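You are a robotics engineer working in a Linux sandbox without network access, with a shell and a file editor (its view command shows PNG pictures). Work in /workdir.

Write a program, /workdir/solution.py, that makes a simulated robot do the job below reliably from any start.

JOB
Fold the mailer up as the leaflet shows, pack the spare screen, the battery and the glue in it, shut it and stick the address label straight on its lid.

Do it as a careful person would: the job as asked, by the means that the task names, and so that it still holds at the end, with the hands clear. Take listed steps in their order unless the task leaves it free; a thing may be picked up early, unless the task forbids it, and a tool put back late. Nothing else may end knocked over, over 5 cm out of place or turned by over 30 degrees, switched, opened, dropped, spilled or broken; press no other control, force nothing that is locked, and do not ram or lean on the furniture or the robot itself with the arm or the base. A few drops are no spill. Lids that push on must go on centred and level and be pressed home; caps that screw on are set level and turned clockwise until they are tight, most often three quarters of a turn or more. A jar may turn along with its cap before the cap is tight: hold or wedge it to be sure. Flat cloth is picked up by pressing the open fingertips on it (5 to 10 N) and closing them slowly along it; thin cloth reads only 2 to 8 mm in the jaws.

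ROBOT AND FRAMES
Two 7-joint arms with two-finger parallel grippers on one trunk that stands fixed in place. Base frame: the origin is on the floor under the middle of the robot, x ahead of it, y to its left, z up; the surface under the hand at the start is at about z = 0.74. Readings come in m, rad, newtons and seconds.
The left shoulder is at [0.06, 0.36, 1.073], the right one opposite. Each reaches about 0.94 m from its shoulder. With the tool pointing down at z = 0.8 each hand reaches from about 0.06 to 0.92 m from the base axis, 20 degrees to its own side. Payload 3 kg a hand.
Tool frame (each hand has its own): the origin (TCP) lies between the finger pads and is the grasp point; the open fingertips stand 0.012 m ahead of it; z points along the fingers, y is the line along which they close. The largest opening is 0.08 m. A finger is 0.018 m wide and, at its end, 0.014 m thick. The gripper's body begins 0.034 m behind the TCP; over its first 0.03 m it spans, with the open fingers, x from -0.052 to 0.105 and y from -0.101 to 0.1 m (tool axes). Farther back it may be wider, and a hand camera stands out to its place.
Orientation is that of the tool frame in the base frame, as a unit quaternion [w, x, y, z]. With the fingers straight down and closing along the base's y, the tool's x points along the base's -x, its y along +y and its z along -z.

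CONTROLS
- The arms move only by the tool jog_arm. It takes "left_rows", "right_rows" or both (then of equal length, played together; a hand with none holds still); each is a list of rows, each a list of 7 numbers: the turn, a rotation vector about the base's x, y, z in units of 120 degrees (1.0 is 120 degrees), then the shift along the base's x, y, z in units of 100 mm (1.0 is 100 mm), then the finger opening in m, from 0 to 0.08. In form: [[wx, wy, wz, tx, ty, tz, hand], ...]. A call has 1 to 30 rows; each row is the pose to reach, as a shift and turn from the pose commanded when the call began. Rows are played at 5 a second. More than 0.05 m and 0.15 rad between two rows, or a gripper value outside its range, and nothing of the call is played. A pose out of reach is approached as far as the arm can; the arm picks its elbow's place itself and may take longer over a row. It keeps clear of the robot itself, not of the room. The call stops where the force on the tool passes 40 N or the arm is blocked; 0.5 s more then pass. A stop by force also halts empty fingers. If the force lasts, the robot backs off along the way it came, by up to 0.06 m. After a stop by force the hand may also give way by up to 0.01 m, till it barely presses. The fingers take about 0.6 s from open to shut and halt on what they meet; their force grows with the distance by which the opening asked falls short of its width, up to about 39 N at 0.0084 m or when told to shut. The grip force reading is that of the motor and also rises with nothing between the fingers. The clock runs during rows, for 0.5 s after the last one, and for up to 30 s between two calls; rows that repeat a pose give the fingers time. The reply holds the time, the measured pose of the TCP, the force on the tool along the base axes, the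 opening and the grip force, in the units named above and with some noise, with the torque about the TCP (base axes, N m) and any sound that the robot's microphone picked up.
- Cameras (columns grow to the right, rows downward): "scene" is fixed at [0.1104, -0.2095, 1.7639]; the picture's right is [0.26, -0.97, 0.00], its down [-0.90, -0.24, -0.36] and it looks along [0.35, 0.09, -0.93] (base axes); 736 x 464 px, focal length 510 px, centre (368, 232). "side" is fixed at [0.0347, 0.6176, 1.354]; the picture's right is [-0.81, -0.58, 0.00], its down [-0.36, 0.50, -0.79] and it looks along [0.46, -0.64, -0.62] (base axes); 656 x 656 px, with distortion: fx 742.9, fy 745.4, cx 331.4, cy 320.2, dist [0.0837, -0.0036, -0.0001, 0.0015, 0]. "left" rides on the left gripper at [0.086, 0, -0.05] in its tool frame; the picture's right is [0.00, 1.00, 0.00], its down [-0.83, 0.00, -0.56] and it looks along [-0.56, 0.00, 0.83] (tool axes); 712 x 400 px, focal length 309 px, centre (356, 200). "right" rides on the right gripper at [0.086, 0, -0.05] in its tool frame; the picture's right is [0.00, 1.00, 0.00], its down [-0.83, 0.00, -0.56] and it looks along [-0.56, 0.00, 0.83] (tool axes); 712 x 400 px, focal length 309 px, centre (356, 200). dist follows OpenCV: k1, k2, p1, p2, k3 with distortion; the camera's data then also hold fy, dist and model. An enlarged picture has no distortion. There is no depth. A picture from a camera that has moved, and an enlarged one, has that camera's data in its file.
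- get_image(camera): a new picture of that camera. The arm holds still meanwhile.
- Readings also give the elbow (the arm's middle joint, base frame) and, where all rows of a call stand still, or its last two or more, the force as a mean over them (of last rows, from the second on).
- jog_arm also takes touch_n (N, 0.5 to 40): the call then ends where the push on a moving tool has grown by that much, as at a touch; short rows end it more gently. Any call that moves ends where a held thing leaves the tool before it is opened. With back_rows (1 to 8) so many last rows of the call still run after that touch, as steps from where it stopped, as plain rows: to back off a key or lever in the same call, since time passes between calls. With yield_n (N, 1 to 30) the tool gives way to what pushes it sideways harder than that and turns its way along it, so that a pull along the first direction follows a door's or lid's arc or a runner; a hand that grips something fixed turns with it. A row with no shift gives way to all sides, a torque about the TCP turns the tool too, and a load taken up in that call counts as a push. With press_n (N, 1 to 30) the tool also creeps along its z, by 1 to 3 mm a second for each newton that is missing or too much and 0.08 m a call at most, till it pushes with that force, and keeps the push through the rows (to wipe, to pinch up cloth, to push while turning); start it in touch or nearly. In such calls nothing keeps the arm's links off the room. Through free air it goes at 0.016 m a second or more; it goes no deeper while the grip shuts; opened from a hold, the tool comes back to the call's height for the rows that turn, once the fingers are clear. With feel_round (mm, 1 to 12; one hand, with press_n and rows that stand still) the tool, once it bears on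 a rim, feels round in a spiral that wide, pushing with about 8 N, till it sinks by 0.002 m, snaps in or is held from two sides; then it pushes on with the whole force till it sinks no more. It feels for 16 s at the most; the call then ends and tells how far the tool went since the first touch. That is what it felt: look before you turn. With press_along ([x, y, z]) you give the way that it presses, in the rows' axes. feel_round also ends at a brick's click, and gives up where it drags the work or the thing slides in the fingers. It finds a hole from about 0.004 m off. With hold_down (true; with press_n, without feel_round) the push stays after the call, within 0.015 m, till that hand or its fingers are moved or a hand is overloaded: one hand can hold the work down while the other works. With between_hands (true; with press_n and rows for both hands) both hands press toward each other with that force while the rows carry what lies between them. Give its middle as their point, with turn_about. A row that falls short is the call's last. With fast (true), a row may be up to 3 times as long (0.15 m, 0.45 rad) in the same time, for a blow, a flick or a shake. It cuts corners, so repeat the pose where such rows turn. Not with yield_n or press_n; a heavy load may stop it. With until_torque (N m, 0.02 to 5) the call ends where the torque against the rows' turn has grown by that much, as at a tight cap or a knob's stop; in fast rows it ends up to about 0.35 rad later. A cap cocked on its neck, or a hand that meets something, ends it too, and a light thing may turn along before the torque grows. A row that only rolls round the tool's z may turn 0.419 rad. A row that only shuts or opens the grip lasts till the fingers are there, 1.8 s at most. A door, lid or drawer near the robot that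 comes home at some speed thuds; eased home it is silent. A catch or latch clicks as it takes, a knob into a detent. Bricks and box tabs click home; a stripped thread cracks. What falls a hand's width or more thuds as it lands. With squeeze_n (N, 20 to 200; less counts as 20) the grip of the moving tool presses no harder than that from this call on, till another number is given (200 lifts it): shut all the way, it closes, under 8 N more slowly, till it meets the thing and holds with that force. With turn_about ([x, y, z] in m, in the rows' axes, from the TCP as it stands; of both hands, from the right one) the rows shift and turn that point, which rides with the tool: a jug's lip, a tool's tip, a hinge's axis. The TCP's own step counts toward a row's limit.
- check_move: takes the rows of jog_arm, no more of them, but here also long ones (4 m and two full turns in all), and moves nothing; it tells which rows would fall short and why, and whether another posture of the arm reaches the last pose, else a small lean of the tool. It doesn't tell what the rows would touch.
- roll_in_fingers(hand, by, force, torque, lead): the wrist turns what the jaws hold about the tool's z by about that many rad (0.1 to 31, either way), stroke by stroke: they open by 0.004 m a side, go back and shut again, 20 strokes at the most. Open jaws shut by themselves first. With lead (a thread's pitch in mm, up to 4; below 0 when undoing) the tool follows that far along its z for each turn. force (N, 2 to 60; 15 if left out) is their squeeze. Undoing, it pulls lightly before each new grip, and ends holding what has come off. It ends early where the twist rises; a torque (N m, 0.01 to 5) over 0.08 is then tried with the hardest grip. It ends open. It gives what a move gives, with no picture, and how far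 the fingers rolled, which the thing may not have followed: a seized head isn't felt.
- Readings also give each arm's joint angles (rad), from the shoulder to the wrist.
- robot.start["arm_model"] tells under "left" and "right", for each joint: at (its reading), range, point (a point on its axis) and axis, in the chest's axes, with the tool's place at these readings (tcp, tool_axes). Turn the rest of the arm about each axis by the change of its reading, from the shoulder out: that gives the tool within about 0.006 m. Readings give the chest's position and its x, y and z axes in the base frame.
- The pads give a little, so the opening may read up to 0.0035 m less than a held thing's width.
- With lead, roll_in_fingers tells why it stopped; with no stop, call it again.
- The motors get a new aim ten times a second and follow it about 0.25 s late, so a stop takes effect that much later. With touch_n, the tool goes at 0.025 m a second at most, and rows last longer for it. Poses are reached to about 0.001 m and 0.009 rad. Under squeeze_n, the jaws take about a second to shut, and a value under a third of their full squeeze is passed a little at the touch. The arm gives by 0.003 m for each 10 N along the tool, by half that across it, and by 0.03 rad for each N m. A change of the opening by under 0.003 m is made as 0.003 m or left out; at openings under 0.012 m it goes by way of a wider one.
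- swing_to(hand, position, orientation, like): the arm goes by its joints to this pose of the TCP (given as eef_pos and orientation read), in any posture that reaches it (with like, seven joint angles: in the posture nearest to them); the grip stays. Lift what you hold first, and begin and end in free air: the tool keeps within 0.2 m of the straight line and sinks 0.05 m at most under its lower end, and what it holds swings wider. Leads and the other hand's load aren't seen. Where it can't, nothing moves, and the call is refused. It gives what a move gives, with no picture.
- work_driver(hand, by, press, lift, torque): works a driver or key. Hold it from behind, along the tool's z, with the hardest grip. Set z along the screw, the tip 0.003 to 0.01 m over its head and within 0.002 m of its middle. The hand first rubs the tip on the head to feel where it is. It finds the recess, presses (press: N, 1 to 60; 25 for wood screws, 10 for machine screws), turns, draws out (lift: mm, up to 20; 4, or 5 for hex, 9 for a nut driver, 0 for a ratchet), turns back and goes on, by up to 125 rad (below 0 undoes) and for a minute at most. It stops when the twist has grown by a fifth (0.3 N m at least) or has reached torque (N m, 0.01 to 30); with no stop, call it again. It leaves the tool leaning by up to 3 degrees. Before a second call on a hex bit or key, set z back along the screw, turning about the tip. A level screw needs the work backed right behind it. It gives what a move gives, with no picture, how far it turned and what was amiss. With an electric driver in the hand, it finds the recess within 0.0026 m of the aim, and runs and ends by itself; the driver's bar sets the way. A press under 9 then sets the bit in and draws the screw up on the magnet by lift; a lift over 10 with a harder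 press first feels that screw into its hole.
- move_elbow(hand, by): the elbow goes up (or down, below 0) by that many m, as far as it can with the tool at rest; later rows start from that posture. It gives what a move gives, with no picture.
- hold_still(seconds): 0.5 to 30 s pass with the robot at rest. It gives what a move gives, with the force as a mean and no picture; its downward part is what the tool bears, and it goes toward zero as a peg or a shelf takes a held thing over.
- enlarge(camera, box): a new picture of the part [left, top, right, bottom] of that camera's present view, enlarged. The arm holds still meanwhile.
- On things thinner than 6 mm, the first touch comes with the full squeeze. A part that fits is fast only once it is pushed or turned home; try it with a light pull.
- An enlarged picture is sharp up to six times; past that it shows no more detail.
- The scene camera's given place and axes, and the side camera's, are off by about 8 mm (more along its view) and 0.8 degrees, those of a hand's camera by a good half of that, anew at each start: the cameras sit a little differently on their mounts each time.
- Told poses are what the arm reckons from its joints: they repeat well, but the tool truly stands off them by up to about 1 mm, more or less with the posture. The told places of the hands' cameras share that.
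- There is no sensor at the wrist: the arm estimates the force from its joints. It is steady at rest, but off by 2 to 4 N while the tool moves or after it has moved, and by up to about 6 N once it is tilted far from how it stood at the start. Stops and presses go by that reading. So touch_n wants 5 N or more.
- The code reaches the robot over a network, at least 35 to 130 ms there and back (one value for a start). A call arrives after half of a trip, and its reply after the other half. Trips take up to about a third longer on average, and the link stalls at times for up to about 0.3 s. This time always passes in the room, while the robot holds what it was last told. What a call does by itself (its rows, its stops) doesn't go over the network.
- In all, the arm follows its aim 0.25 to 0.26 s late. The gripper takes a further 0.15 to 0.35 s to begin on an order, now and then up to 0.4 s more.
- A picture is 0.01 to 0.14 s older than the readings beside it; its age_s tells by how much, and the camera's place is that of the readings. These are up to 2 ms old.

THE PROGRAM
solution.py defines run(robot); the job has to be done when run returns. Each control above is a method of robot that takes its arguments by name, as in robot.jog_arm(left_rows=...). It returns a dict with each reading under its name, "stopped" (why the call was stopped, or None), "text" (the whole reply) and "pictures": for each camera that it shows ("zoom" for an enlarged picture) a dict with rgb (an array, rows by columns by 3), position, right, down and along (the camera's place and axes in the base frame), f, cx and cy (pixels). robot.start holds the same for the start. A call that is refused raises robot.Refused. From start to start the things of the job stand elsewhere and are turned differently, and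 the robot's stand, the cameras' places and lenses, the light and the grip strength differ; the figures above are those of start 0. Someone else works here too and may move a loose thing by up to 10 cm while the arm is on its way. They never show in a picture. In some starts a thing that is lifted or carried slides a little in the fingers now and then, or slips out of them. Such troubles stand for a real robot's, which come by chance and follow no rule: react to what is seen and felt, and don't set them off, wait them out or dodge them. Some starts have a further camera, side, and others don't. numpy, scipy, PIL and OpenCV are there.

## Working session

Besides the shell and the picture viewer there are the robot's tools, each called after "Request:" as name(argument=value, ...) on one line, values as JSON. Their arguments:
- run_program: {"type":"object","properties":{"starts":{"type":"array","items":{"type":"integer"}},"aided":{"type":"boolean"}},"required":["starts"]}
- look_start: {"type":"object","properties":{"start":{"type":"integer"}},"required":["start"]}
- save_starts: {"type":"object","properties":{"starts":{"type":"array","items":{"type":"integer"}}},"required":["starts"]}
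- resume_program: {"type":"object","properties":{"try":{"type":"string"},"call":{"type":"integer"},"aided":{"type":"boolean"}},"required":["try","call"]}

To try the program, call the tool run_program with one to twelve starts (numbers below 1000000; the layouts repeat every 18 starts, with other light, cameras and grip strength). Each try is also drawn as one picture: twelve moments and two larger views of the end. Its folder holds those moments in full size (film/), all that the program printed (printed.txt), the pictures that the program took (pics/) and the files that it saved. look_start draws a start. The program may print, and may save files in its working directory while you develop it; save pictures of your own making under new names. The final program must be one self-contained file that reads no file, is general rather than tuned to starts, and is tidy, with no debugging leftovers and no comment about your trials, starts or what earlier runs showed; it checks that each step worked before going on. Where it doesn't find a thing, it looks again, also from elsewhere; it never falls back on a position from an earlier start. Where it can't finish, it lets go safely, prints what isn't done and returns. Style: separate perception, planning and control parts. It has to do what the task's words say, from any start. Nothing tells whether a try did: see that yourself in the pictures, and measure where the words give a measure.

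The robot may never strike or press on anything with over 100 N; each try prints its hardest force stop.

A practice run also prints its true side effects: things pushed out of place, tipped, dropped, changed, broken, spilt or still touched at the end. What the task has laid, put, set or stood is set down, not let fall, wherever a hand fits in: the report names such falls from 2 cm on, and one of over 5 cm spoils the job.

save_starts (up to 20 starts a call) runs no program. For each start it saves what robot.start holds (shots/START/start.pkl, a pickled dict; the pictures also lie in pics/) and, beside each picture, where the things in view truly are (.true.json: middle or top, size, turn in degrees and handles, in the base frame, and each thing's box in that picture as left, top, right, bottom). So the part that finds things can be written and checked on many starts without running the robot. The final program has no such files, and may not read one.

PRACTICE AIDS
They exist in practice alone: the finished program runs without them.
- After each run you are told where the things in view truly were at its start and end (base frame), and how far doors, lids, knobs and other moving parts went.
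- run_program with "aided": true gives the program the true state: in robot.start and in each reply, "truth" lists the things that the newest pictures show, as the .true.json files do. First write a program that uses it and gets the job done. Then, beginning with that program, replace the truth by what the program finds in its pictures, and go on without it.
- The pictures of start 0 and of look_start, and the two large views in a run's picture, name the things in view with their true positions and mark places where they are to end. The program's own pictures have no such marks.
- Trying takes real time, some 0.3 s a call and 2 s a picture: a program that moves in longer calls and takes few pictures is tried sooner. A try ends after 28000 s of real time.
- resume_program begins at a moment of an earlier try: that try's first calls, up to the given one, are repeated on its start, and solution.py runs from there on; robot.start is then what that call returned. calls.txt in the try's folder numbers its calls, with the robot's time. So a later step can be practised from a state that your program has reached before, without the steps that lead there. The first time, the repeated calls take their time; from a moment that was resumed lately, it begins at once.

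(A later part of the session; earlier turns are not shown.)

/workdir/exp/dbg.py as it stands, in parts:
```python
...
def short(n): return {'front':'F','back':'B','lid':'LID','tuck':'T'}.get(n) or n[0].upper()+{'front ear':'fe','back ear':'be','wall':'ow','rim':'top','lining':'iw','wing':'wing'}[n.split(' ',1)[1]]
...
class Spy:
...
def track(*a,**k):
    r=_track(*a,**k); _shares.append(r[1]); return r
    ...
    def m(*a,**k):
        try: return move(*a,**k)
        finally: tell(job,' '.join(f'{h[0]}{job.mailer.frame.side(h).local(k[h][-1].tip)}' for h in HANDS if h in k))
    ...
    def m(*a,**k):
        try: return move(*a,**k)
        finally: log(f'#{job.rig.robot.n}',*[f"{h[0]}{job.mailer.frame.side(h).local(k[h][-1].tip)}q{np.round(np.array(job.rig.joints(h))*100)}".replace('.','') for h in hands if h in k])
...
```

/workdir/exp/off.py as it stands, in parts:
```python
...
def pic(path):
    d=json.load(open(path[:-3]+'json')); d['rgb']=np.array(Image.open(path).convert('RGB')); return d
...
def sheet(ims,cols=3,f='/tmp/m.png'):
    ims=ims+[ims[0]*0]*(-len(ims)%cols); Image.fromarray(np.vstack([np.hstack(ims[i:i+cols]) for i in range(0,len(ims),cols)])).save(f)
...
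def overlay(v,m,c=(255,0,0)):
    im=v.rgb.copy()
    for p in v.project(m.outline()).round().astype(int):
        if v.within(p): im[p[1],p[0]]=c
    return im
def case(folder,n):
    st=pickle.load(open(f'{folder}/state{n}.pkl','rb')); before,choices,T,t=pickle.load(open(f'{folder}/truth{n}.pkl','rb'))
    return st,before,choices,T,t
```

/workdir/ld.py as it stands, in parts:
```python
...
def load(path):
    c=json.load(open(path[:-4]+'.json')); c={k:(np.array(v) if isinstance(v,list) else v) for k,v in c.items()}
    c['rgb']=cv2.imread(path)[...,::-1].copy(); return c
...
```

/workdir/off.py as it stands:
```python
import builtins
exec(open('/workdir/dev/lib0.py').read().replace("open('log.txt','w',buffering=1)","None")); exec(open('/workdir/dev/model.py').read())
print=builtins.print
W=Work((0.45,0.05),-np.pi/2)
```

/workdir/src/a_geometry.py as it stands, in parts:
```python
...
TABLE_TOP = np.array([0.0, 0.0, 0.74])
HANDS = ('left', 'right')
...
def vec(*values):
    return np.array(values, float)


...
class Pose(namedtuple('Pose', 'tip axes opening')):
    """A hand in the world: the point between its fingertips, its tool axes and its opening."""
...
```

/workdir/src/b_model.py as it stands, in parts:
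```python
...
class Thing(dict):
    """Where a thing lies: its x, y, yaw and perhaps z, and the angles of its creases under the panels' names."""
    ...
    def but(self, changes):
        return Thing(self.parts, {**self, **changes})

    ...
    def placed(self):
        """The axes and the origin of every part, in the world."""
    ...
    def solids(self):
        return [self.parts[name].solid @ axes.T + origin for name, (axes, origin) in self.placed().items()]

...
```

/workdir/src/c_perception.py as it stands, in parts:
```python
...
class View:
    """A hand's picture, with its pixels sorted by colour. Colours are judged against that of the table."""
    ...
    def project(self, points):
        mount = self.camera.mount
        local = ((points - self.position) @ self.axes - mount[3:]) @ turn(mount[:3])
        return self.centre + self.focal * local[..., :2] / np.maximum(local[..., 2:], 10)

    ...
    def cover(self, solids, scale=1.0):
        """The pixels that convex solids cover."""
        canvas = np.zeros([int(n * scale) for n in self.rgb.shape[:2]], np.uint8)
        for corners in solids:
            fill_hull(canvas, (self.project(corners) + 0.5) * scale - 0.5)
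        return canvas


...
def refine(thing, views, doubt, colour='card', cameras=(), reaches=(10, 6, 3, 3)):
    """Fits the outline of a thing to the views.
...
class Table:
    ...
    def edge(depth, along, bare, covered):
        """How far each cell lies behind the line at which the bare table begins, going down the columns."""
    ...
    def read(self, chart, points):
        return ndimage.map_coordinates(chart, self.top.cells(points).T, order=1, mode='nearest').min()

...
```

```bash
cd /workdir; cat exp/dbg.py exp/off.py exp/plans.py exp/brief.py; cat mont.py; ls runs/126_start9 runs/126_start9/pics
```

```text
# ---------------- development only
import builtins, pickle, time, sys
np.set_printoptions(precision=0, suppress=True, linewidth=200)
_log=open('log.txt','w',buffering=1)
def log(*a): builtins.print(*a,file=_log)
_NAMES={'front wall':'front','back wall':'back','lid':'lid','tuck flap':'tuck'}
for _s in HANDS:
    for _a,_b in (('front ear','front ear'),('back ear','back ear'),('outer wall','wall'),('wall top','rim'),('inner wall','lining'),('lid wing','wing')): _NAMES[f'{_s} {_a}']=f'{_s} {_b}'
def short(n): return {'front':'F','back':'B','lid':'LID','tuck':'T'}.get(n) or n[0].upper()+{'front ear':'fe','back ear':'be','wall':'ow','rim':'top','lining':'iw','wing':'wing'}[n.split(' ',1)[1]]
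def arm_balls(model,q,side):
    R=np.eye(3); t=np.zeros(3); P=[]; Ax=[]
    for p,a,d in zip(np.array(model['point']),np.array(model['axis']),np.array(q)-model['at']):
        P.append(R@p+t); Ax.append(R@a); Rj=turn(a,np.degrees(d)); t=t+R@(p-Rj@p); R=R@Rj
    tcp=R@np.array(model['tcp'])+t; up=unit(P[6]-tcp); w=P[5]; f=Ax[4]*np.sign(Ax[4]@(P[3]-w)); s=-Ax[5]*side
    caps={'elbow':(P[3]-Ax[3]*0.06,P[3]+Ax[3]*0.06,0.06),'fore':(w+f*0.36,w+f*0.2,0.06),'blade':(w+f*0.2+s*0.06,w+s*0.085,0.042),'l6':(w+s*0.05,w-s*0.0,0.055),'l7':(tcp+up*0.11,tcp+up*0.25,0.047)}
    out={k:(np.linspace(a,b,9),r) for k,(a,b,r) in caps.items()}
    y=R@np.array(model['tool_axes'])[1]; out['hand']=(np.linspace(tcp+up*0.07-y*0.075,tcp+up*0.07+y*0.075,9),0.03)
    return out
class Spy:
    """counts calls, keeps the newest truth, notes forces, joint limits and the gap between the arms"""
    def __init__(s,robot,n=0):
        s.robot=robot; s.start=robot.start; s.Refused=robot.Refused; s.n=n; s.T={}; s.fresh={}; s.fmax=0; s.gap=(999,''); s.lim=(9,''); s.last=robot.start
        s.arms=robot.start.get('arm_model') or pickle.load(open('/workdir/shots/0/start.pkl','rb'))['arm_model']
    def __getattr__(s,name):
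        def call(**k):
            r=getattr(s.robot,name)(**k); s.n+=1
            for t in r.get('truth',[]): s.T[t['name']]=t; s.fresh[t['name']]=s.n
            if r.get('stopped'): log(f'  #{s.n} STOP',r['stopped'][:130])
            if name!='check_move' and 'out of reach' in r['text']: log(f'  #{s.n}',[l[:200] for l in r['text'].split('\n') if 'reach' in l])
            for l in r['text'].split('\n'):
                if 'heard' in l: log(f'  #{s.n}',l[:80])
            if 'left_eef_pos' in r:
                s.last=r; s.fmax=max(s.fmax,*[norm(r[h+'_contact_force']) for h in HANDS])
                a,b=(arm_balls(s.arms[h],r[h+'_joint angles'],g) for h,g in (('left',1),('right',-1)))
                s.gap=min(s.gap,*[(round(1000*(np.linalg.norm(A[:,None]-B,axis=2).min()-ra-rb)),f'{i}/{j}#{s.n}') for i,(A,ra) in a.items() for j,(B,rb) in b.items()])
                for h in HANDS:
                    q=np.array(r[h+'_joint angles']); lo,hi=np.array(s.arms[h]['range']).T; m=np.minimum(q-lo,hi-q); s.lim=min(s.lim,(round(float(m.min()),2),f'{h[0]}q{m.argmin()+1}#{s.n}'))
            if TRACE and name in('jog_arm','hold_still'): log(f'    #{s.n}',*[f'{h[0]}F{np.array(r[h+"_contact_force"])}o{r[h+"_opening"]*1000:.0f}' for h in HANDS],s.angles(s.n))
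            return r
        return call
    def true(s,since): return {_NAMES[n[7:]]:t['now'] for n,t in s.T.items() if 'now' in t and s.fresh[n]>=since}
    def angles(s,since): return ' '.join(f'{short(k)}={v:.0f}' for k,v in s.true(since).items() if abs(v)>1.5)
TRACE=False
_look=Job.look; _track=track; _shares=[]
def track(*a,**k):
    r=_track(*a,**k); _shares.append(r[1]); return r
def look(self,*a,**k):
    choices=list(self.unsure); unsure={n for o in choices for d in o for n in d}; before=self.mailer; _look(self,*a,**k); spy=self.rig.robot; m=self.mailer; T=spy.true(spy.n-8); t=spy.T.get('mailer')
    s=f"#{spy.n} look {m['x']:.0f},{m['y']:.0f},{wrap(m['yaw']):.0f} s{_shares[-1]:.2f}"
    if t and spy.fresh['mailer']>=spy.n-8: s+=f" err {m['x']-t['centre'][0]*1000:.0f},{m['y']-t['centre'][1]*1000:.0f},{wrap(m['yaw']-t['yaw']):.0f}"+(f" tilt{t['tilt']}" if t['tilt'] else '')
    s+=' '+' '.join(f'{short(k)}={m[k]:.0f}'+(f'({T[k]:.0f})' if k in T else '') for k in PANELS if k in m and (k in unsure or (k in T and abs(T[k]-m[k])>5)))
    s+=f' |F{spy.fmax:.0f}'+(f' gap{spy.gap}' if spy.gap[0]<30 else '')+(f' lim{spy.lim}' if spy.lim[0]<0.15 else ''); spy.fmax=0; spy.gap=(999,''); spy.lim=(9,'')
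    log(s); self.saved[spy.n]=pickle.dumps({k:v for k,v in self.__dict__.items() if k in('mailer','label','crosswise','square','items','packed','locked','cameras','stage')})
    open(f'state{spy.n}.pkl','wb').write(self.saved[spy.n]); pickle.dump((before,choices,T,t),open(f'truth{spy.n}.pkl','wb'))
Job.look=look; Job.saved={}
def _announce(name):
    f=getattr(Job,name)
    def g(self,*a,**k):
        log(f'#{self.rig.robot.n} {name}',*[x for x in a if isinstance(x,(str,int))]); return f(self,*a,**k)
    setattr(Job,name,g)
for _n in list(Job.__dict__):
    if _n.split('_')[0] in('crease','straighten','raise','carry','fold','lock','set','bend','pack','shut','stick','press','peel','withdraw') and _n!='carry': _announce(_n)
_survey=Job.survey
def survey(self):
    _survey(self); T=self.rig.robot.T
    e=lambda b,n,p: vec(b['x']-T[n]['centre'][0]*1000,b['y']-T[n]['centre'][1]*1000,wrap(b['yaw']-T[n]['yaw'],p)) if n in T else ''
    log('survey',e(self.mailer,'mailer',360),*[e(i,n,180) for n,i in self.items.items()],e(self.label,'address label',360),'places',*[(p['x'],p['y'],round(self.table.room(p.outline()))) for p in (self.crosswise,self.square)])
    pickle.dump({k:v for k,v in self.__dict__.items() if k in('mailer','label','crosswise','square','items','cameras')},open(f'state{self.rig.robot.n}.pkl','wb'))
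    t=self.table; np.savez_compressed('table.npz',free=t.free.astype('f2'),inward=t.inward.astype('f2'))
Job.survey=survey
_locate=Job.locate
def locate(self,name):
    d=_locate(self,name); spy=self.rig.robot; t=spy.T.get(name); i=self.items[name]
    e=vec(i['x']-t['centre'][0]*1000,i['y']-t['centre'][1]*1000,wrap(i['yaw']-t['yaw'],180)) if t else vec(0,0,0)
    if d>12 or abs(e).max()>3.5: log(f'located #{spy.n} {name} moved {d:.0f} err',e)
    return d
Job.locate=locate
import types
_m=sys.modules.setdefault('jobmod',types.ModuleType('jobmod'))
for _c in (Thing,Part,Camera): _c.__module__='jobmod'; setattr(_m,_c.__name__,_c)
_run=run
def run(robot): guarded(lambda: _run(Spy(robot)))
RESUME=None
def resumed(robot,folder,n):
    import glob
    folder=glob.glob(f'/workdir/runs/{folder}')[0]
    job=Job(Spy(robot,n)); job.__dict__.update(pickle.load(open(f'{folder}/state{n}.pkl','rb')))
    t=job.table=Table.__new__(Table); t.top=TopView([]); d=np.load(f'{folder}/table.npz'); t.free,t.inward=d['free'].astype(float),d['inward'].astype(float)
    np.savez_compressed('table.npz',**d)
    return job
def tell(job,tag=''):
    rig=job.rig; spy=rig.robot; f=job.mailer.frame; t=spy.T['mailer']
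    log(f'#{spy.n}',tag,*[f'{h[0]}e{f.local(rig.measured(h).tip)-f.local(rig.aim[h].tip)}F{f.axes.T@rig.force(h)}o{rig.measured(h).opening:.1f}g{rig.reply[h+"_gripper_force"]:.0f}' for h in HANDS if norm(rig.force(h))>5.5],
        f"box{f.local(np.array(t['centre'])*1000-(0,0,740))}y{wrap(t['yaw']-f.yaw):.0f}t{t['tilt']}",spy.angles(spy.n),f'gap{spy.gap}' if spy.gap[0]<40 else ''); spy.gap=(999,'')
def guarded(f):
    try: f()
    except Trouble as e: log('TROUBLE',e)
def traced(job):
    move=job.rig.move
    def m(*a,**k):
        try: return move(*a,**k)
        finally: tell(job,' '.join(f'{h[0]}{job.mailer.frame.side(h).local(k[h][-1].tip)}' for h in HANDS if h in k))
    job.rig.move=m
def q(rig,tag=''): log(tag,*[f"{h[0]}{np.round(np.array(rig.joints(h))*100)}" for h in HANDS])
def probe(job,hand='left'):
    rig=job.rig; f=job.mailer.frame.side(hand); p=rig.aim[hand]
    Rig.move(rig,**{hand:[p.moved(EZ*max(0,120-p.tip[2])),f.pose((30,-90,110),vec(0.2,-0.3,1),-EY,30)]}); tell(job,'probe')
def qtraced(job,*hands):
    move=job.rig.move
    def m(*a,**k):
        try: return move(*a,**k)
        finally: log(f'#{job.rig.robot.n}',*[f"{h[0]}{job.mailer.frame.side(h).local(k[h][-1].tip)}q{np.round(np.array(job.rig.joints(h))*100)}".replace('.','') for h in hands if h in k])
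    job.rig.move=m
exec(open('/workdir/lds.py').read())
import json
from PIL import Image
def pic(path):
    d=json.load(open(path[:-3]+'json')); d['rgb']=np.array(Image.open(path).convert('RGB')); return d
def load_table(f):
    t=Table.__new__(Table); t.top=TopView([]); d=np.load(f); t.free,t.inward=d['free'].astype(float),d['inward'].astype(float); return t
def from_pics(folder,k):
    cams={h:Camera() for h in HANDS}; views=[]
    for f in sorted(glob.glob(folder+'/pics/*.png'))[:12]:
        n,h=os.path.basename(f)[:-4].split('_')
        if h in HANDS and 0<int(n)<=7:
            p=pic(f); A=np.c_[p['right'],p['down'],p['along']]@np.linalg.inv(np.c_[(0,1,0),(-.83,0,-.56),(-.56,0,.83)])
            tip=(np.array(p['position'])-TABLE_TOP)*1000-A@vec(86,0,-62); views.append(View(p,cams[h],Pose(tip,A,80)))
    m=find_blank(views); m,_=refine(m,views,dict(x=20,y=20,yaw=5)); items={n:find_item(n,views) for n in ITEM_SIZES}; label=find_label(views)
    t=Table(views,[m,*items.values()],Thing(FEEDER,label))
    os.makedirs(f'/workdir/lay/{k}',exist_ok=True); np.savez_compressed(f'/workdir/lay/{k}/table.npz',free=t.free.astype('f2'),inward=t.inward.astype('f2'))
    pickle.dump(dict(mailer=m,items=items,label=label),open(f'/workdir/lay/{k}/state.pkl','wb'))
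def layout(k):
    s=pickle.load(open(f'/workdir/lay/{k}/state.pkl','rb')); s['table']=load_table(f'/workdir/lay/{k}/table.npz'); return types.SimpleNamespace(**s)
def layouts(): return sorted(int(k) for k in os.listdir('/workdir/lay'))
def draw(t,things,tag=''):
    im=np.full(t.free.shape+(3,),(90,120,170),np.uint8); im[t.inward<0]=40; im[t.free<0]=(230,230,230)
    for th,c in things:
        if isinstance(th,np.ndarray): im[th]=(im[th]*0.6+np.array(c)*0.4); continue
        for p in t.top.cells(th.outline()).round().astype(int):
            if 0<=p[0]<im.shape[0] and 0<=p[1]<im.shape[1]: im[p[0],p[1]]=c
    im=np.ascontiguousarray(im[20:290,60:540][::-1,::-1]); cv2.putText(im,str(tag),(5,20),0,0.7,(255,255,0),2); return im
def sheet(ims,cols=3,f='/tmp/m.png'):
    ims=ims+[ims[0]*0]*(-len(ims)%cols); Image.fromarray(np.vstack([np.hstack(ims[i:i+cols]) for i in range(0,len(ims),cols)])).save(f)
def views_at(folder,lo,hi,cams):
    out=[]
    for f in sorted(glob.glob(folder+'/pics/*.png')):
        n,h=os.path.basename(f)[:-4].split('_')
        if h in HANDS and lo<=int(n)<=hi:
            p=pic(f); A=np.c_[p['right'],p['down'],p['along']]@np.linalg.inv(np.c_[(0,1,0),(-.83,0,-.56),(-.56,0,.83)])
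            tip=(np.array(p['position'])-TABLE_TOP)*1000-A@vec(86,0,-62); out.append(View(p,cams[h],Pose(tip,A,80)))
    return out
def overlay(v,m,c=(255,0,0)):
    im=v.rgb.copy()
    for p in v.project(m.outline()).round().astype(int):
        if v.within(p): im[p[1],p[0]]=c
    return im
def case(folder,n):
    st=pickle.load(open(f'{folder}/state{n}.pkl','rb')); before,choices,T,t=pickle.load(open(f'{folder}/truth{n}.pkl','rb'))
    return st,before,choices,T,t
exec(open('/workdir/exp/off.py').read())
ims=[]
for k in [int(a) for a in sys.argv[1:]] or layouts():
    L=layout(k); t=L.table; c,sq=work_places(t); busy=[c,sq]
    for start, place in ((L.mailer,c),(L.mailer.but(c),sq)):
        shape = start if place is c else Thing(area((-230, 230, -70, 110)), start)
        busy += map(shape.at, plan_route(shape, place, t))
    I=dict(L.items); chart=t.distance_from(busy)
    for _ in range(5):
        w=[n for n,i in I.items() if t.read(chart,i.outline())<12]
        if not w: break
        n=max(w,key=lambda n:I[n]['y']); I[n]=plan_parking(I[n],[v for j,v in I.items() if j!=n],busy,t)
    m=L.mailer; out=[]
    for _ in range(7):
        if offset_from(m,c)<12: break
        r=plan_route(m,c,t)
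        try: g,rr=plan_corner_grip(r,t) or plan_shove(m,c,t); n=len(rr); r=rr if len(g)==1 else r
        except Trouble: out.append('NONE'); break
        P={h:[corner_pose(f,*g[h]) for f in r[:n]] for h in g}
        out.append(f"{'SHOVE' if len(g)==1 else ''}{n}/{len(r)} room{min(hand_room(t,p) for h in g for p in P[h]):.0f} reach{min(reach_margin(h,p) for h in g for p in P[h]):.0f} sup{min(t.support([p.tip]) for h in g for p in P[h]):.0f}"); m=m.at(r[n-1])
    print(k,(c['x'],c['y']),(sq['x'],sq['y']),w,out)
    ims.append(draw(t,[(chart<0,(255,0,0)),(L.mailer,(255,200,100)),*[(i,(0,255,0)) for i in I.values()]],k)[::3,::3] if 0 else cv2.resize(draw(t,[(chart<0,(255,0,0)),(L.mailer,(255,200,100)),*[(i,(0,255,0)) for i in I.values()]],k),None,fx=.66,fy=.66,interpolation=cv2.INTER_AREA))
sheet(ims,4)
import sys,re
R=sys.argv[1]; out=[]; steps=[]
for l in open(R+'/log.txt'):
    l=l.strip()
    m=re.match(r'#(\d+) (\w+)(.*)',l)
    if m and m[2]=='look':
        F=int(re.search(r'\|F(\d+)',l)[1]); e=re.search(r'err (\S+)',l); s=float(re.search(r' s(\d\.\d+)',l)[1])
        bad=F>36 or 'gap' in l or 'tilt' in l or s<0.42 or (e and max(abs(int(v)) for v in e[1].split(','))>2) or any(abs(int(a)-int(b))>9 for a,b in re.findall(r'=(-?\d+)\((-?\d+)\)',l))
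        out.append('\n'+l+'\n' if bad else f'@{m[1]}')
    elif m and m[2]=='STOP':
        if 'left the tool' in l: out.append('~')
        else: out.append('\n'+l[:110]+'\n')
    elif m and m[2]=='heard': out.append('('+l.split(': ')[1][:5]+')')
    elif m and m[2] not in('fold','raise_sides','press_wall_down'): out.append(''.join(w[:2] for w in m[2].split('_'))+''.join('.'+w[0] for w in m[3].split()))
    elif not m: out.append('\n'+l+'\n')
print(re.sub(r'\s*\n\s*','\n',' '.join(out)).strip())
print(open(R+'/printed.txt').read()[-600:].strip())
import sys,glob
from PIL import Image,ImageDraw
# mont.py out cols width files...
out,cols,w=sys.argv[1],int(sys.argv[2]),int(sys.argv[3]); fs=sys.argv[4:]
ims=[Image.open(f).convert('RGB') for f in fs]
ims=[im.resize((w,int(im.height*w/im.width)),Image.LANCZOS) for im in ims]
rows=[ims[i:i+cols] for i in range(0,len(ims),cols)]
M=Image.new('RGB',(w*cols,sum(max(i.height for i in r) for r in rows)));y=0;k=0
for r in rows:
    for j,im in enumerate(r):
        ImageDraw.Draw(im).text((3,3),fs[k].split('/')[-1][:-4],fill=(255,255,0));k+=1
        M.paste(im,(j*w,y))
    y+=max(i.height for i in r)
M.save(out)
runs/126_start9:
calls.txt
film
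film.png
log.txt
pics
printed.txt
solution.py
table.npz

runs/126_start9/pics:
221_left.json
221_left.png
222_right.json
222_right.png
225_left.json
225_left.png
226_right.json
226_right.png
228_left.json
228_left.png
229_right.json
229_right.png
231_left.json
231_left.png
232_right.json
232_right.png
234_left.json
234_left.png
235_right.json
235_right.png
237_left.json
237_left.png
238_right.json
238_right.png
```

```bash
cd /workdir; cat runs/126_start9/log.txt; sed -n '165,260p' runs/126_start9/calls.txt | cut -c1-110 | awk 'NR%1==0' | tail -60; cat lds.py; ls runs/123_start12/pics | head -30; ls runs/123_start12/*.pkl
```

```text
#170 fold_front
#171 l[186.   0.  10.] r[  -0. -131.    4.] box[-1. -0.  1.]y-1t0 Lbe=-21 B=91 F=17 
#172 l[186.   0.  -3.] le[-1. -1.  8.]F[-0.  1. 26.]o60.0g0 box[-2. -0.  4.]y-1t1 Lbe=-21 B=91 Ltop=-4 Liw=-5 F=17 
#173 r[  0. -19.  37.] le[-2.  2.  8.]F[-4. 10. 29.]o59.5g0 re[  5. -11.   2.]F[  9. -24.   5.]o59.5g0 box[-10.  30.  40.]y7t16 Lbe=-21 B=90 Low=3 Ltop=8 Liw=4 F=78 
#173 press_wall_down right front
#174 r[  0. -12.  27.] le[-2.  3.  8.]F[-4. 10. 29.]o59.2g0 re[  6. -13.   5.]F[ 13. -26.   9.]o60.1g1 box[-10.  35.  34.]y9t14 Lbe=-21 B=90 Low=3 Ltop=10 F=78 
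#176 r[ 0. -8. 22.] le[-2.  3.  8.]F[-5. 10. 29.]o59.1g0 re[  8. -13.   6.]F[ 13. -25.  11.]o60.7g4 box[-10.  39.  29.]y10t12 Lbe=-21 B=90 Low=3 Ltop=9 F=78 
#178 r[ -0. -74.  52.] le[-3.  2.  7.]F[-8.  8. 24.]o60.0g0 box[-14.  53.  15.]y14t3 Lbe=-21 B=87 Low=-3 Ltop=-4 Liw=-5 F=47 
#179 l[186.   0.  62.] r[ -0. -74. 112.] box[-12.  54.   4.]y14t2 T=13 LID=2 Lbe=-21 Low=2 F=47 
 l[-126.  -23.  207.  299.   -9.  -14.   91.] r[ 52.  46.  21. 207.   8.  50. -90.]
#180 l[186.   0. 280.] r[ -0. -74. 280.] box[-12.  54.   4.]y14t2 T=13 LID=2 Lbe=-21 F=47 
#183 l[-106.  203.  300.] r[-106. -153.  300.] box[-12.  54.   4.]y14t2 T=13 LID=2 B=87 Rbe=-21 Row=3 
#186 l[114. 197. 300.] r[ 114. -147.  300.] box[-12.  54.   4.]y14t2 T=13 LID=2 Lbe=-21 B=87 Rbe=-21 F=47 
#189 l[-56. 201. 360.] r[-156. -154.  360.] box[-12.  54.   4.]y14t2 T=13 LID=2 B=87 Rbe=-21 Row=3 
#192 l[164. 196. 360.] r[  64. -149.  360.] box[-12.  54.   4.]y14t2 T=13 LID=2 Lbe=-21 B=87 Low=2 F=47 
#195 l[-156.  204.  360.] r[ -56. -151.  360.] box[-12.  54.   4.]y14t2 T=13 LID=2 Rbe=-21 F=47 Row=3 
#198 l[ 64. 199. 360.] r[ 164. -146.  360.] box[-12.  54.   4.]y14t2 T=13 LID=2 Lbe=-21 B=87 Rbe=-21 F=47 
TROUBLE the mailer is not to be seen
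165 305.6 s get_image
166 305.8 s get_image
167 309.0 s jog_arm
168 309.9 s swing_to
169 311.1 s swing_to
170 312.2 s hold_still
171 317.5 s jog_arm
172 319.1 s jog_arm
173 324.2 s jog_arm
174 326.2 s jog_arm
175 329.8 s hold_still
176 331.2 s jog_arm
177 346.8 s hold_still
178 349.4 s jog_arm
179 350.6 s jog_arm
180 353.6 s jog_arm
181 356.8 s swing_to
182 359.4 s swing_to
183 362.8 s jog_arm
184 362.8 s get_image
185 363.0 s get_image
186 365.4 s jog_arm
187 365.4 s get_image
188 365.6 s get_image
189 368.6 s jog_arm
190 368.8 s get_image
191 368.9 s get_image
192 371.3 s jog_arm
193 371.4 s get_image
194 371.5 s get_image
195 374.8 s jog_arm
196 374.9 s get_image
197 375.0 s get_image
198 377.4 s jog_arm
199 377.5 s get_image
200 377.6 s get_image
import sys,os,pickle,glob,types
cwd=os.getcwd(); os.chdir('/tmp/w')
src=''.join(open(f).read() for f in sorted(glob.glob('/workdir/src/*.py')))+open('/workdir/exp/dbg.py').read()
exec(compile(src,'all','exec'),globals()); os.chdir(cwd)
000_left.json
000_left.png
000_right.json
000_right.png
000_scene.json
000_scene.png
000_side.json
000_side.png
003_left.json
003_left.png
004_right.json
004_right.png
007_left.json
007_left.png
008_right.json
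008_right.png
013_left.json
013_left.png
016_left.json
016_left.png
028_left.json
028_left.png
033_left.json
033_left.png
036_left.json
036_left.png
049_left.json
049_left.png
054_left.json
054_left.png
runs/123_start12/state105.pkl
runs/123_start12/state118.pkl
runs/123_start12/state133.pkl
runs/123_start12/state148.pkl
runs/123_start12/state167.pkl
runs/123_start12/state185.pkl
runs/123_start12/state199.pkl
runs/123_start12/state218.pkl
runs/123_start12/state233.pkl
runs/123_start12/state7.pkl
runs/123_start12/state76.pkl
runs/123_start12/state91.pkl
runs/123_start12/truth105.pkl
runs/123_start12/truth118.pkl
runs/123_start12/truth133.pkl
runs/123_start12/truth148.pkl
runs/123_start12/truth167.pkl
runs/123_start12/truth185.pkl
runs/123_start12/truth199.pkl
runs/123_start12/truth218.pkl
runs/123_start12/truth233.pkl
runs/123_start12/truth76.pkl
runs/123_start12/truth91.pkl
```

```bash
cd /workdir; python3 - <<'E'
s=open('exp/off.py').read()
a=s.index('def views_at'); b=s.index('def overlay')
s=s[:a]+'''def pic_files(folder):
    calls=[int(l.split()[0]) for l in open(folder+'/calls.txt') if 'get_image' in l]
    fs=[f for f in sorted(glob.glob(folder+'/pics/*.png'),key=lambda f:int(os.path.basename(f).split('_')[0])) if not os.path.basename(f).startswith('000')]
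    return dict(zip(calls[::-1],fs[::-1]))
def view_of(f,cams):
    h=os.path.basename(f)[:-4].split('_')[1]
    p=pic(f); A=np.c_[p['right'],p['down'],p['along']]@np.linalg.inv(np.c_[(0,1,0),(-.83,0,-.56),(-.56,0,.83)])
    tip=(np.array(p['position'])-TABLE_TOP)*1000-A@vec(86,0,-62); return View(p,cams[h],Pose(tip,A,80))
def views_at(folder,lo,hi,cams):
    return [view_of(f,cams) for n,f in sorted(pic_files(folder).items()) if lo<=n<=hi]
'''+s[b:]
open('exp/off.py','w').write(s)
E
for d in runs/1[01]* runs/12*; do echo -n "$(basename $d):$(ls $d/truth*.pkl 2>/dev/null | wc -l) "; done; echo; du -sh runs; df -h /workdir | tail -1
cat > /tmp/t.py <<'E'
exec(open('/workdir/exp/off.py').read())
F='/workdir/runs/123_start12'
st,before,choices,T,t=case(F,185)
V=views_at(F,185-6,185,st['cameras']); print(len(V)); print(T,t); print([c[0] for c in choices]); print({k:round(v) for k,v in before.items() if v}); print({k:round(v) for k,v in st['mailer'].items() if v})
t0=time.time(); m,s=track(before,V,choices); print(time.time()-t0,s,{k:round(v) for k,v in m.items() if v})
sheet([overlay(v,m) for v in V],2)
E
python3 /tmp/t.py; grep -n "look" runs/123_start12/log.txt
```

```text
100_start14:1 101_start14:7 102_start14:0 103_start14:0 104_start14:2 105_start14:2 106_start14:1 107_start14:2 108_start14:1 109_start14:2 110_start14:2 111_start14:3 112_start14:0 113_start14:1 114_start14:5 115_start14:0 116_start14:0 117_start14:0 118_start14:1 119_start14:3 120_start14:6 121_start1:21 121_start12:9 121_start5:1 122_start12:1 123_start12:11 123_start13:9 123_start5:1 123_start9:8 124_start13:0 125_start13:0 126_start9:0 
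1.1G	runs
/dev/vda        252G  2.6G   79G   4% /
3
{'right back ear': -17.8, 'right wing': 0.1, 'right wall': 0.0, 'back': 90.1, 'lid': 3.1, 'left wall': 0.0, 'left front ear': -16.0, 'right front ear': -16.0, 'tuck': 12.5, 'left back ear': -17.8, 'left wing': 0.1, 'front': 89.4} {'name': 'mailer', 'centre': [0.516, -0.083, 0.741], 'size': [0.176, 0.098, 0.003], 'yaw': -2.0, 'tilt': 0, 'foot_top_z': [0.74, 0.743]}
[{'front': 90}, {'left front ear': -20, 'right front ear': -20}]
{'front': 90, 'back': 91, 'lid': 0, 'tuck': 16, 'left front ear': -20, 'left back ear': -21, 'right front ear': -20, 'right back ear': -19, 'x': 516, 'y': -85, 'yaw': -3}
{'front': 109, 'back': 91, 'lid': 0, 'tuck': 16, 'left front ear': -20, 'left back ear': -21, 'right front ear': -22, 'right back ear': -20, 'x': 517, 'y': -84, 'yaw': -2}
0.2846508026123047 0.5104808877928483 {'front': 109, 'back': 92, 'lid': 0, 'tuck': 15, 'left front ear': -20, 'left back ear': -20, 'right front ear': -21, 'right back ear': -20, 'x': 517, 'y': -84, 'yaw': -2}
10:#76 look 465,-97,-114 s0.86 err 0,0,-0  |F3
13:#91 look 467,-98,-20 s0.75 err 0,0,-0  |F3 lim(0.14, 'rq4#77')
15:#105 look 495,-98,-7 s0.82 err 1,-0,0  |F3
17:#118 look 517,-86,-2 s0.86 err 1,-0,-0  |F2
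19:#133 look 516,-84,-2 s0.78 err 0,0,-0 F=17(16) |F19
21:#148 look 516,-82,-2 s0.76 err 0,-0,-0 F=18(17) T=15(13) |F24
24:#167 look 516,-85,-3 s0.60 err 0,-1,0 B=91(90) LID=0(3) Lbe=-21(-18) Rbe=-19(-18) |F25
27:#185 look 517,-84,-2 s0.54 err 1,-1,-0 F=109(89) Lfe=-20(-16) Rfe=-22(-16) |F23 lim(0.02, 'lq7#170')
29:#199 look 437,21,-90 s0.45 err 0,-0,-0 Rfe=-22(-16) |F3
31:#218 look 438,21,-90 s0.45 err 1,-0,-0 B=80 Lfe=-37(-31) Lbe=94(88) Rfe=-21(-16) |F23 lim(0.06, 'lq5#207')
33:#233 look 439,20,-90 s0.58 err 1,0,-0 F=79 Lfe=87(88) Lbe=93(88) |F20 lim(0.11, 'lq5#221')
```

```bash
cd /workdir; sed -i 's/185-6,185/185-8,185/' /tmp/t.py; python3 /tmp/t.py | tail -1
```

```text
0.36379504203796387 0.5458052073288332 {'front': 109, 'back': 91, 'lid': 0, 'tuck': 16, 'left front ear': -20, 'left back ear': -21, 'right front ear': -22, 'right back ear': -20, 'x': 517, 'y': -84, 'yaw': -2}
```

View /tmp/m.png

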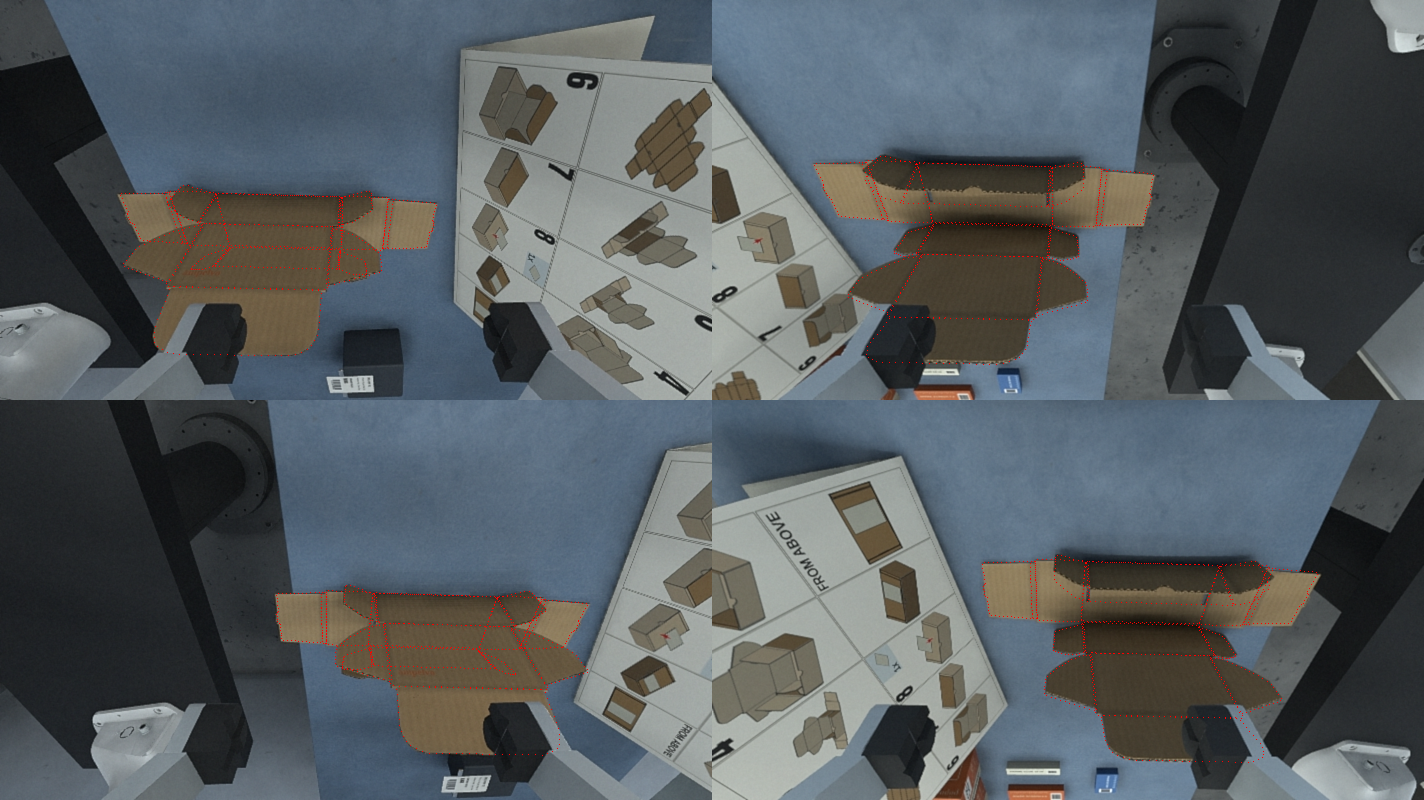

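```bash
cd /workdir; cat >> /tmp/t.py <<'E'
m2=m.but({'front':89})
def only(m,names):
    return Thing({k:v for k,v in m.parts.items()},m)
def ov(v,m,box):
    im=cv2.resize(v.rgb,None,fx=2,fy=2,interpolation=cv2.INTER_CUBIC); P=m.placed()
    for n in ('front','left front ear','right front ear'):
        for p in ((v.project(m.parts[n].edge@P[n][0].T+P[n][1])+.5)*2-.5).round().astype(int): im[p[1],p[0]]=(255,0,0)
    x,y=box; return im[2*y:2*y+200,2*x:2*x+600]
def ev(v,box):
    e=np.dstack([v.masks['card']*255,v.masks['dark']*120,v.masks['table']*255]).astype(np.uint8); e=cv2.resize(e,None,fx=2,fy=2); x,y=box; return e[2*y:2*y+200,2*x:2*x+600]
B=[(130,160),(110,130),(290,160),(290,130)]
sheet([i for v,b in zip(V,B) for i in (ov(v,m,b),ov(v,m2,b),ev(v,b))],3)
for a in range(70,115,5):
    s=m.but({'front':a}).solids(); print(a,[round((v.cover(s,0.5)*v.evidence).sum()) for v in V])
E
python3 /tmp/t.py | tail -9
```

```text
70 [7015, 8732, 6834, 8435]
75 [7024, 8745, 6850, 8447]
80 [7034, 8760, 6870, 8461]
85 [7042, 8771, 6888, 8478]
90 [7052, 8779, 6905, 8484]
95 [7061, 8782, 6915, 8487]
100 [7062, 8787, 6912, 8490]
105 [7062, 8788, 6905, 8492]
110 [7062, 8788, 6904, 8493]
```

View /tmp/m.png

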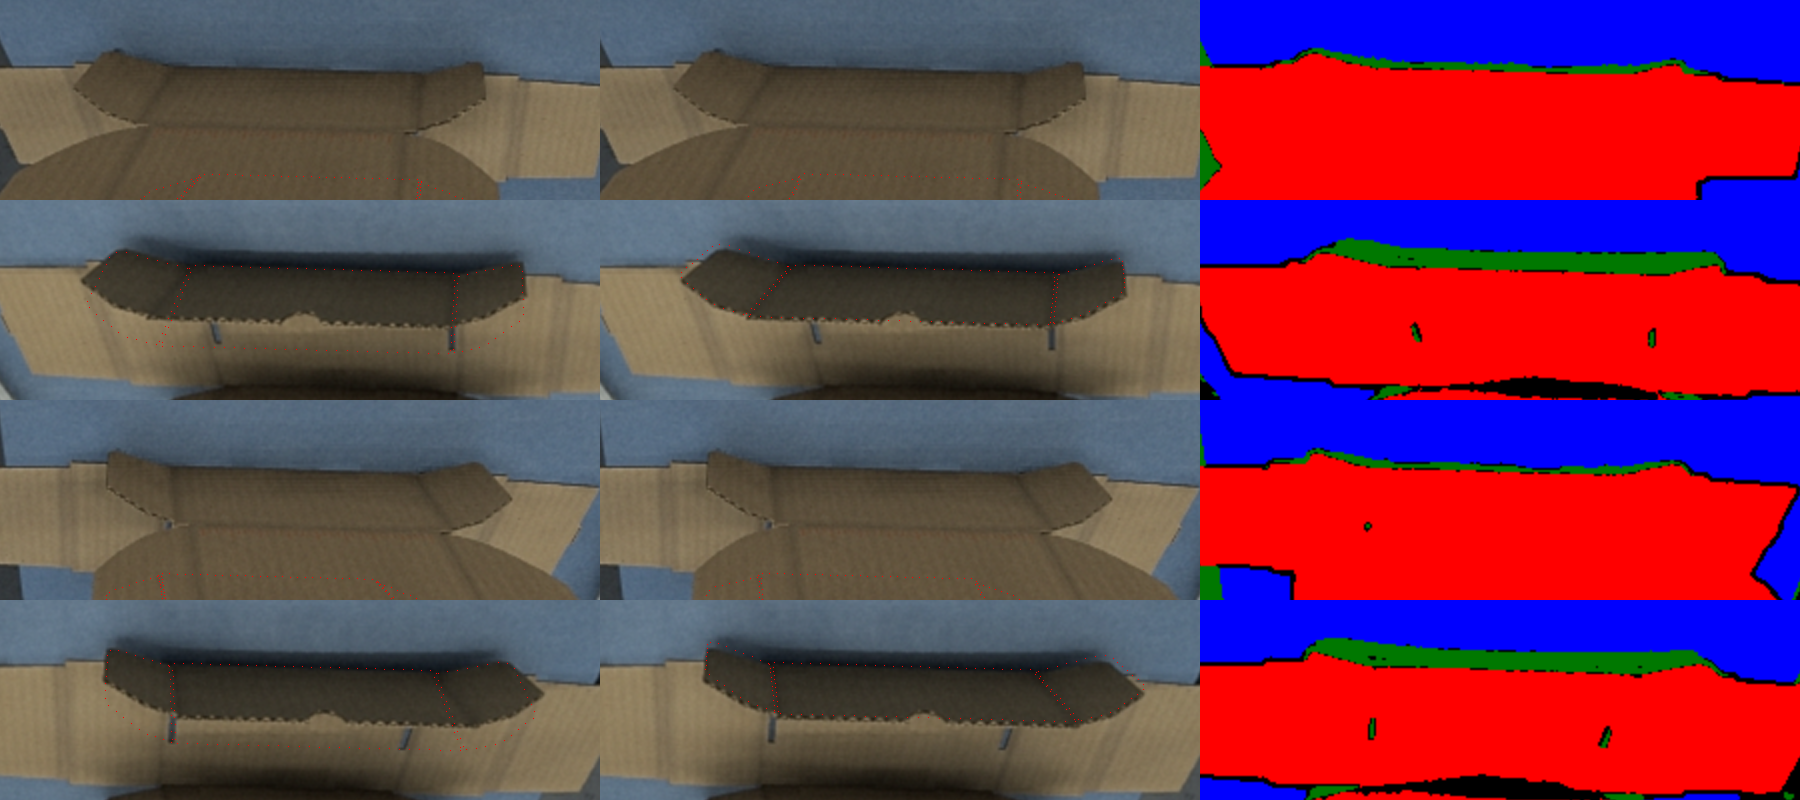

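```bash
cd /workdir; cat > /tmp/t.py <<'E'
exec(open('/workdir/exp/off.py').read())
st=pickle.load(open('/workdir/runs/123_start9/state169.pkl','rb'))
V=views_at('/workdir/runs/126_start9',184,188,st['cameras']); print(len(V))
before=st['mailer'].but({'front':90,'left front ear':-20,'right front ear':-20})
choices=[[{'front':a} for a in (90,*range(0,111,5))],[{f'{side} front ear': -angle for side in HANDS} for angle in (20, 40, 0)]]
print({k:round(v) for k,v in before.items() if v})
t0=time.time(); m,s=track(before,V,choices); print(time.time()-t0,s,{k:round(v) for k,v in m.items() if v})
true=before.but(dict(x=before['x']-12,y=before['y']+54,yaw=before['yaw']+14,front=47,back=87,**{'left front ear':0,'right front ear':0}))
print(refine(true,V,dict(x=10,y=10,yaw=3))[1])
sheet([overlay(v,m) for v in V],2)
E
python3 /tmp/t.py
```

```text
4
{'front': 90, 'back': 92, 'lid': 0, 'tuck': 15, 'left front ear': -20, 'left back ear': -22, 'right front ear': -20, 'right back ear': -23, 'x': 511, 'y': 135, 'yaw': -1}
0.49723267555236816 0.18578680203045686 {'front': 49, 'back': 89, 'lid': 0, 'tuck': 14, 'left front ear': -1, 'left back ear': -22, 'right front ear': 3, 'right back ear': -23, 'x': 501, 'y': 189, 'yaw': 13}
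0.17551020408163265
```

View /tmp/m.png

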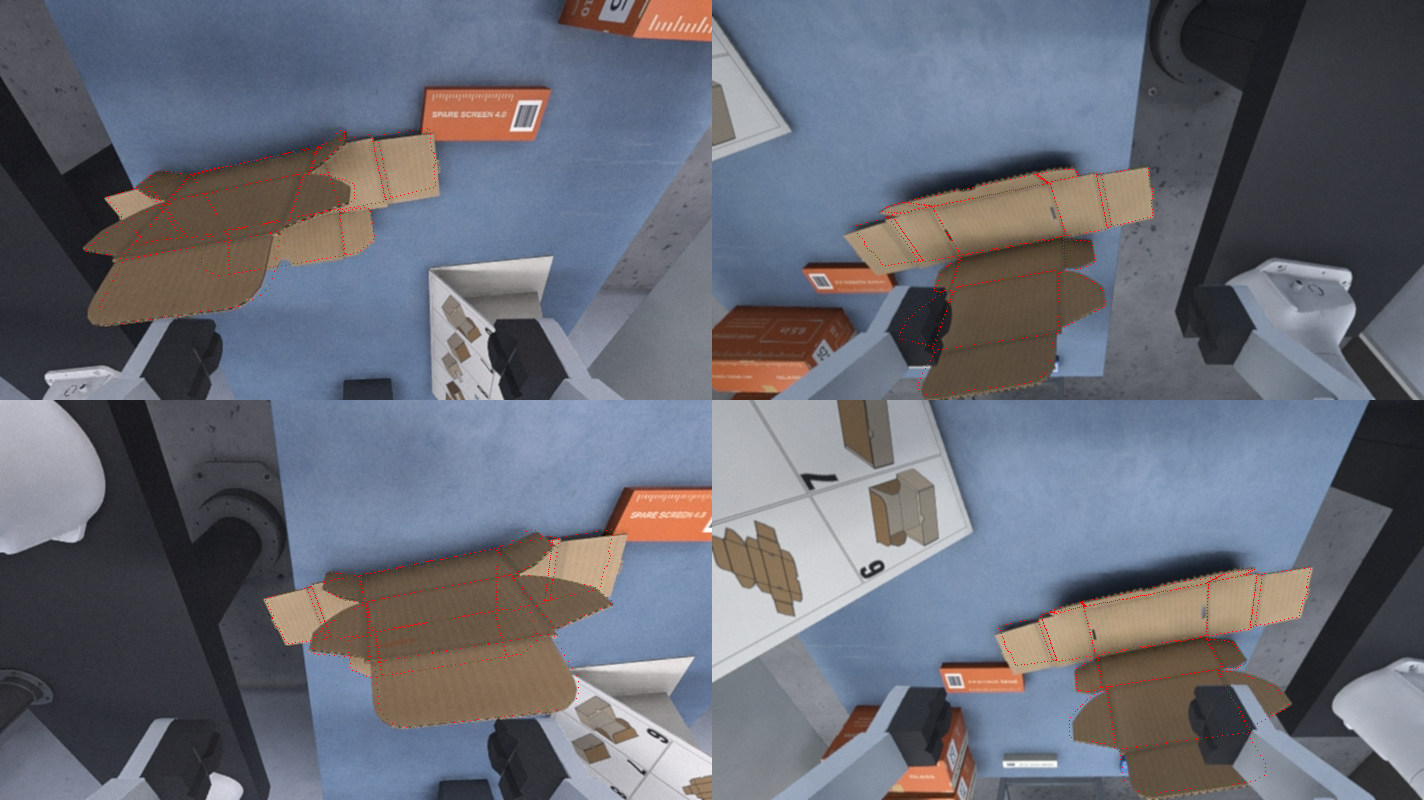

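```bash
cd /workdir; cat > exp/bench.py <<'E'
exec(open('/workdir/exp/off.py').read())
rng=np.random.default_rng(0)
def cases(pat):
    for F in sorted(glob.glob('/workdir/runs/'+pat)):
        for n in sorted(int(os.path.basename(f)[5:-4]) for f in glob.glob(F+'/truth*.pkl')):
            st,before,choices,T,t=case(F,n)
            ns=[k for k in sorted(pic_files(F)) if k<=n][-4:]
            yield F,n,st,before,choices,T,t,views_at(F,ns[0],n,st['cameras'])
def fill(m,V):
    s=m.solids(); C=[v.cover(s)>0 for v in V]
    return sum((v.masks['card']&c).sum() for v,c in zip(V,C))/sum((v.clear&c).sum() for v,c in zip(V,C)), sum((v.masks['table']&c).sum() for v,c in zip(V,C))/sum((v.clear&c).sum() for v,c in zip(V,C))
if __name__=='__main__':
  for F,n,st,before,choices,T,t,V in cases(sys.argv[1]):
    P=float(sys.argv[2]) if len(sys.argv)>2 else 0
    b=before.but(dict(x=before['x']+P*rng.uniform(-1,1),y=before['y']+P*rng.uniform(-1,1),yaw=before['yaw']+P/4*rng.uniform(-1,1)))
    m,s=track(b,V,choices); r=st['mailer']
    e=vec(m['x']-r['x'],m['y']-r['y'],m['yaw']-r['yaw'])
    print(F[-9:],n,f's{s:.2f} fill%.2f,%.3f'%fill(m,V),e if abs(e).max()>1.5 else '',' '.join(f'{short(k)}={m[k]:.0f}({T[k]:.0f})' for k in T if abs(T[k]-m[k])>6))
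E
time python3 exp/bench.py '12[013]*' 70 2>&1 | awk '{printf "%s | ", $0} NR%2==0{print ""}'
```

```text
0_start14 251 s0.52 fill0.94,0.001   | 0_start14 264 s0.57 fill0.93,0.001   | 
0_start14 277 s0.57 fill0.92,0.001   | 0_start14 319 s0.60 fill0.75,0.009   | 
0_start14 333 s0.73 fill0.93,0.001  T=88(94) | 0_start14 353 s0.65 fill0.72,0.001   | 
21_start1 55 s0.82 fill0.97,0.002   | 21_start1 65 s0.74 fill0.97,0.002   | 
21_start1 75 s0.81 fill0.97,0.002   | 21_start1 87 s0.76 fill0.97,0.001   | 
21_start1 99 s0.70 fill0.97,0.001   | 21_start1 115 s0.61 fill0.95,0.003   | 
21_start1 130 s0.50 fill0.94,0.003  F=104(89) | 21_start1 141 s0.53 fill0.95,0.003   | 
21_start1 157 s0.53 fill0.95,0.002   | 21_start1 169 s0.60 fill0.95,0.002   | 
21_start1 185 s0.63 fill0.94,0.005  Rbe=95(88) | 21_start1 197 s0.63 fill0.94,0.006  Rbe=95(88) | 
21_start1 207 s0.56 fill0.94,0.007  Rbe=95(88) | 21_start1 217 s0.64 fill0.94,0.005  Rbe=95(88) | 
21_start1 227 s0.62 fill0.93,0.004  Rbe=95(88) Riw=21(14) | 21_start1 266 s0.55 fill0.91,0.003  Rfe=95(89) | 
21_start1 282 s0.61 fill0.94,0.001  Rfe=95(89) | 21_start1 295 s0.61 fill0.93,0.001  Rfe=95(89) | 
21_start1 309 s0.59 fill0.93,0.001  Rfe=95(89) | 21_start1 360 s0.59 fill0.78,0.011  Rfe=96(89) | 
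21_start1 376 s0.65 fill0.93,0.001  Rfe=96(89) | 1_start12 63 s0.87 fill0.96,0.002   | 
1_start12 73 s0.76 fill0.97,0.002   | 1_start12 83 s0.83 fill0.97,0.002   | 
1_start12 93 s0.85 fill0.97,0.002   | 1_start12 106 s0.78 fill0.97,0.001   | 
1_start12 118 s0.78 fill0.97,0.001   | 1_start12 130 s0.78 fill0.97,0.001   | 
1_start12 142 s0.80 fill0.97,0.001   | 1_start12 154 s0.80 fill0.97,0.001   | 
21_start5 41 s0.87 fill0.97,0.002   | 3_start12 76 s0.86 fill0.96,0.002   | 
3_start12 91 s0.75 fill0.97,0.002   | 3_start12 105 s0.84 fill0.97,0.002   | 
3_start12 118 s0.86 fill0.97,0.002   | 3_start12 133 s0.79 fill0.97,0.001   | 
3_start12 148 s0.77 fill0.97,0.001   | 3_start12 167 s0.60 fill0.95,0.002   | 
3_start12 185 s0.55 fill0.94,0.003  F=109(89) | 3_start12 199 s0.45 fill0.95,0.001   | 
3_start12 218 s0.46 fill0.95,0.004  Lfe=-39(-31) Lbe=94(88) | 3_start12 233 s0.60 fill0.94,0.002   | 
3_start13 32 s0.70 fill0.97,0.002   | 3_start13 47 s0.67 fill0.97,0.002   | 
3_start13 61 s0.70 fill0.97,0.002   | 3_start13 75 s0.83 fill0.97,0.002   | 
3_start13 90 s0.76 fill0.97,0.001   | 3_start13 105 s0.77 fill0.97,0.001   | 
3_start13 124 s0.56 fill0.95,0.004   | 3_start13 142 s0.53 fill0.93,0.006   | 
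3_start13 156 s0.54 fill0.95,0.003   | 23_start5 48 s0.87 fill0.97,0.002   | 
23_start9 64 s0.63 fill0.97,0.001   | 23_start9 79 s0.67 fill0.97,0.002   | 
23_start9 93 s0.77 fill0.97,0.001   | 23_start9 107 s0.79 fill0.97,0.001   | 
23_start9 120 s0.80 fill0.96,0.001   | 23_start9 135 s0.74 fill0.97,0.001   | 
23_start9 150 s0.73 fill0.97,0.001   | 23_start9 169 s0.58 fill0.94,0.002   | 
real	0m34.278s
user	0m33.072s
sys	0m0.391s
```

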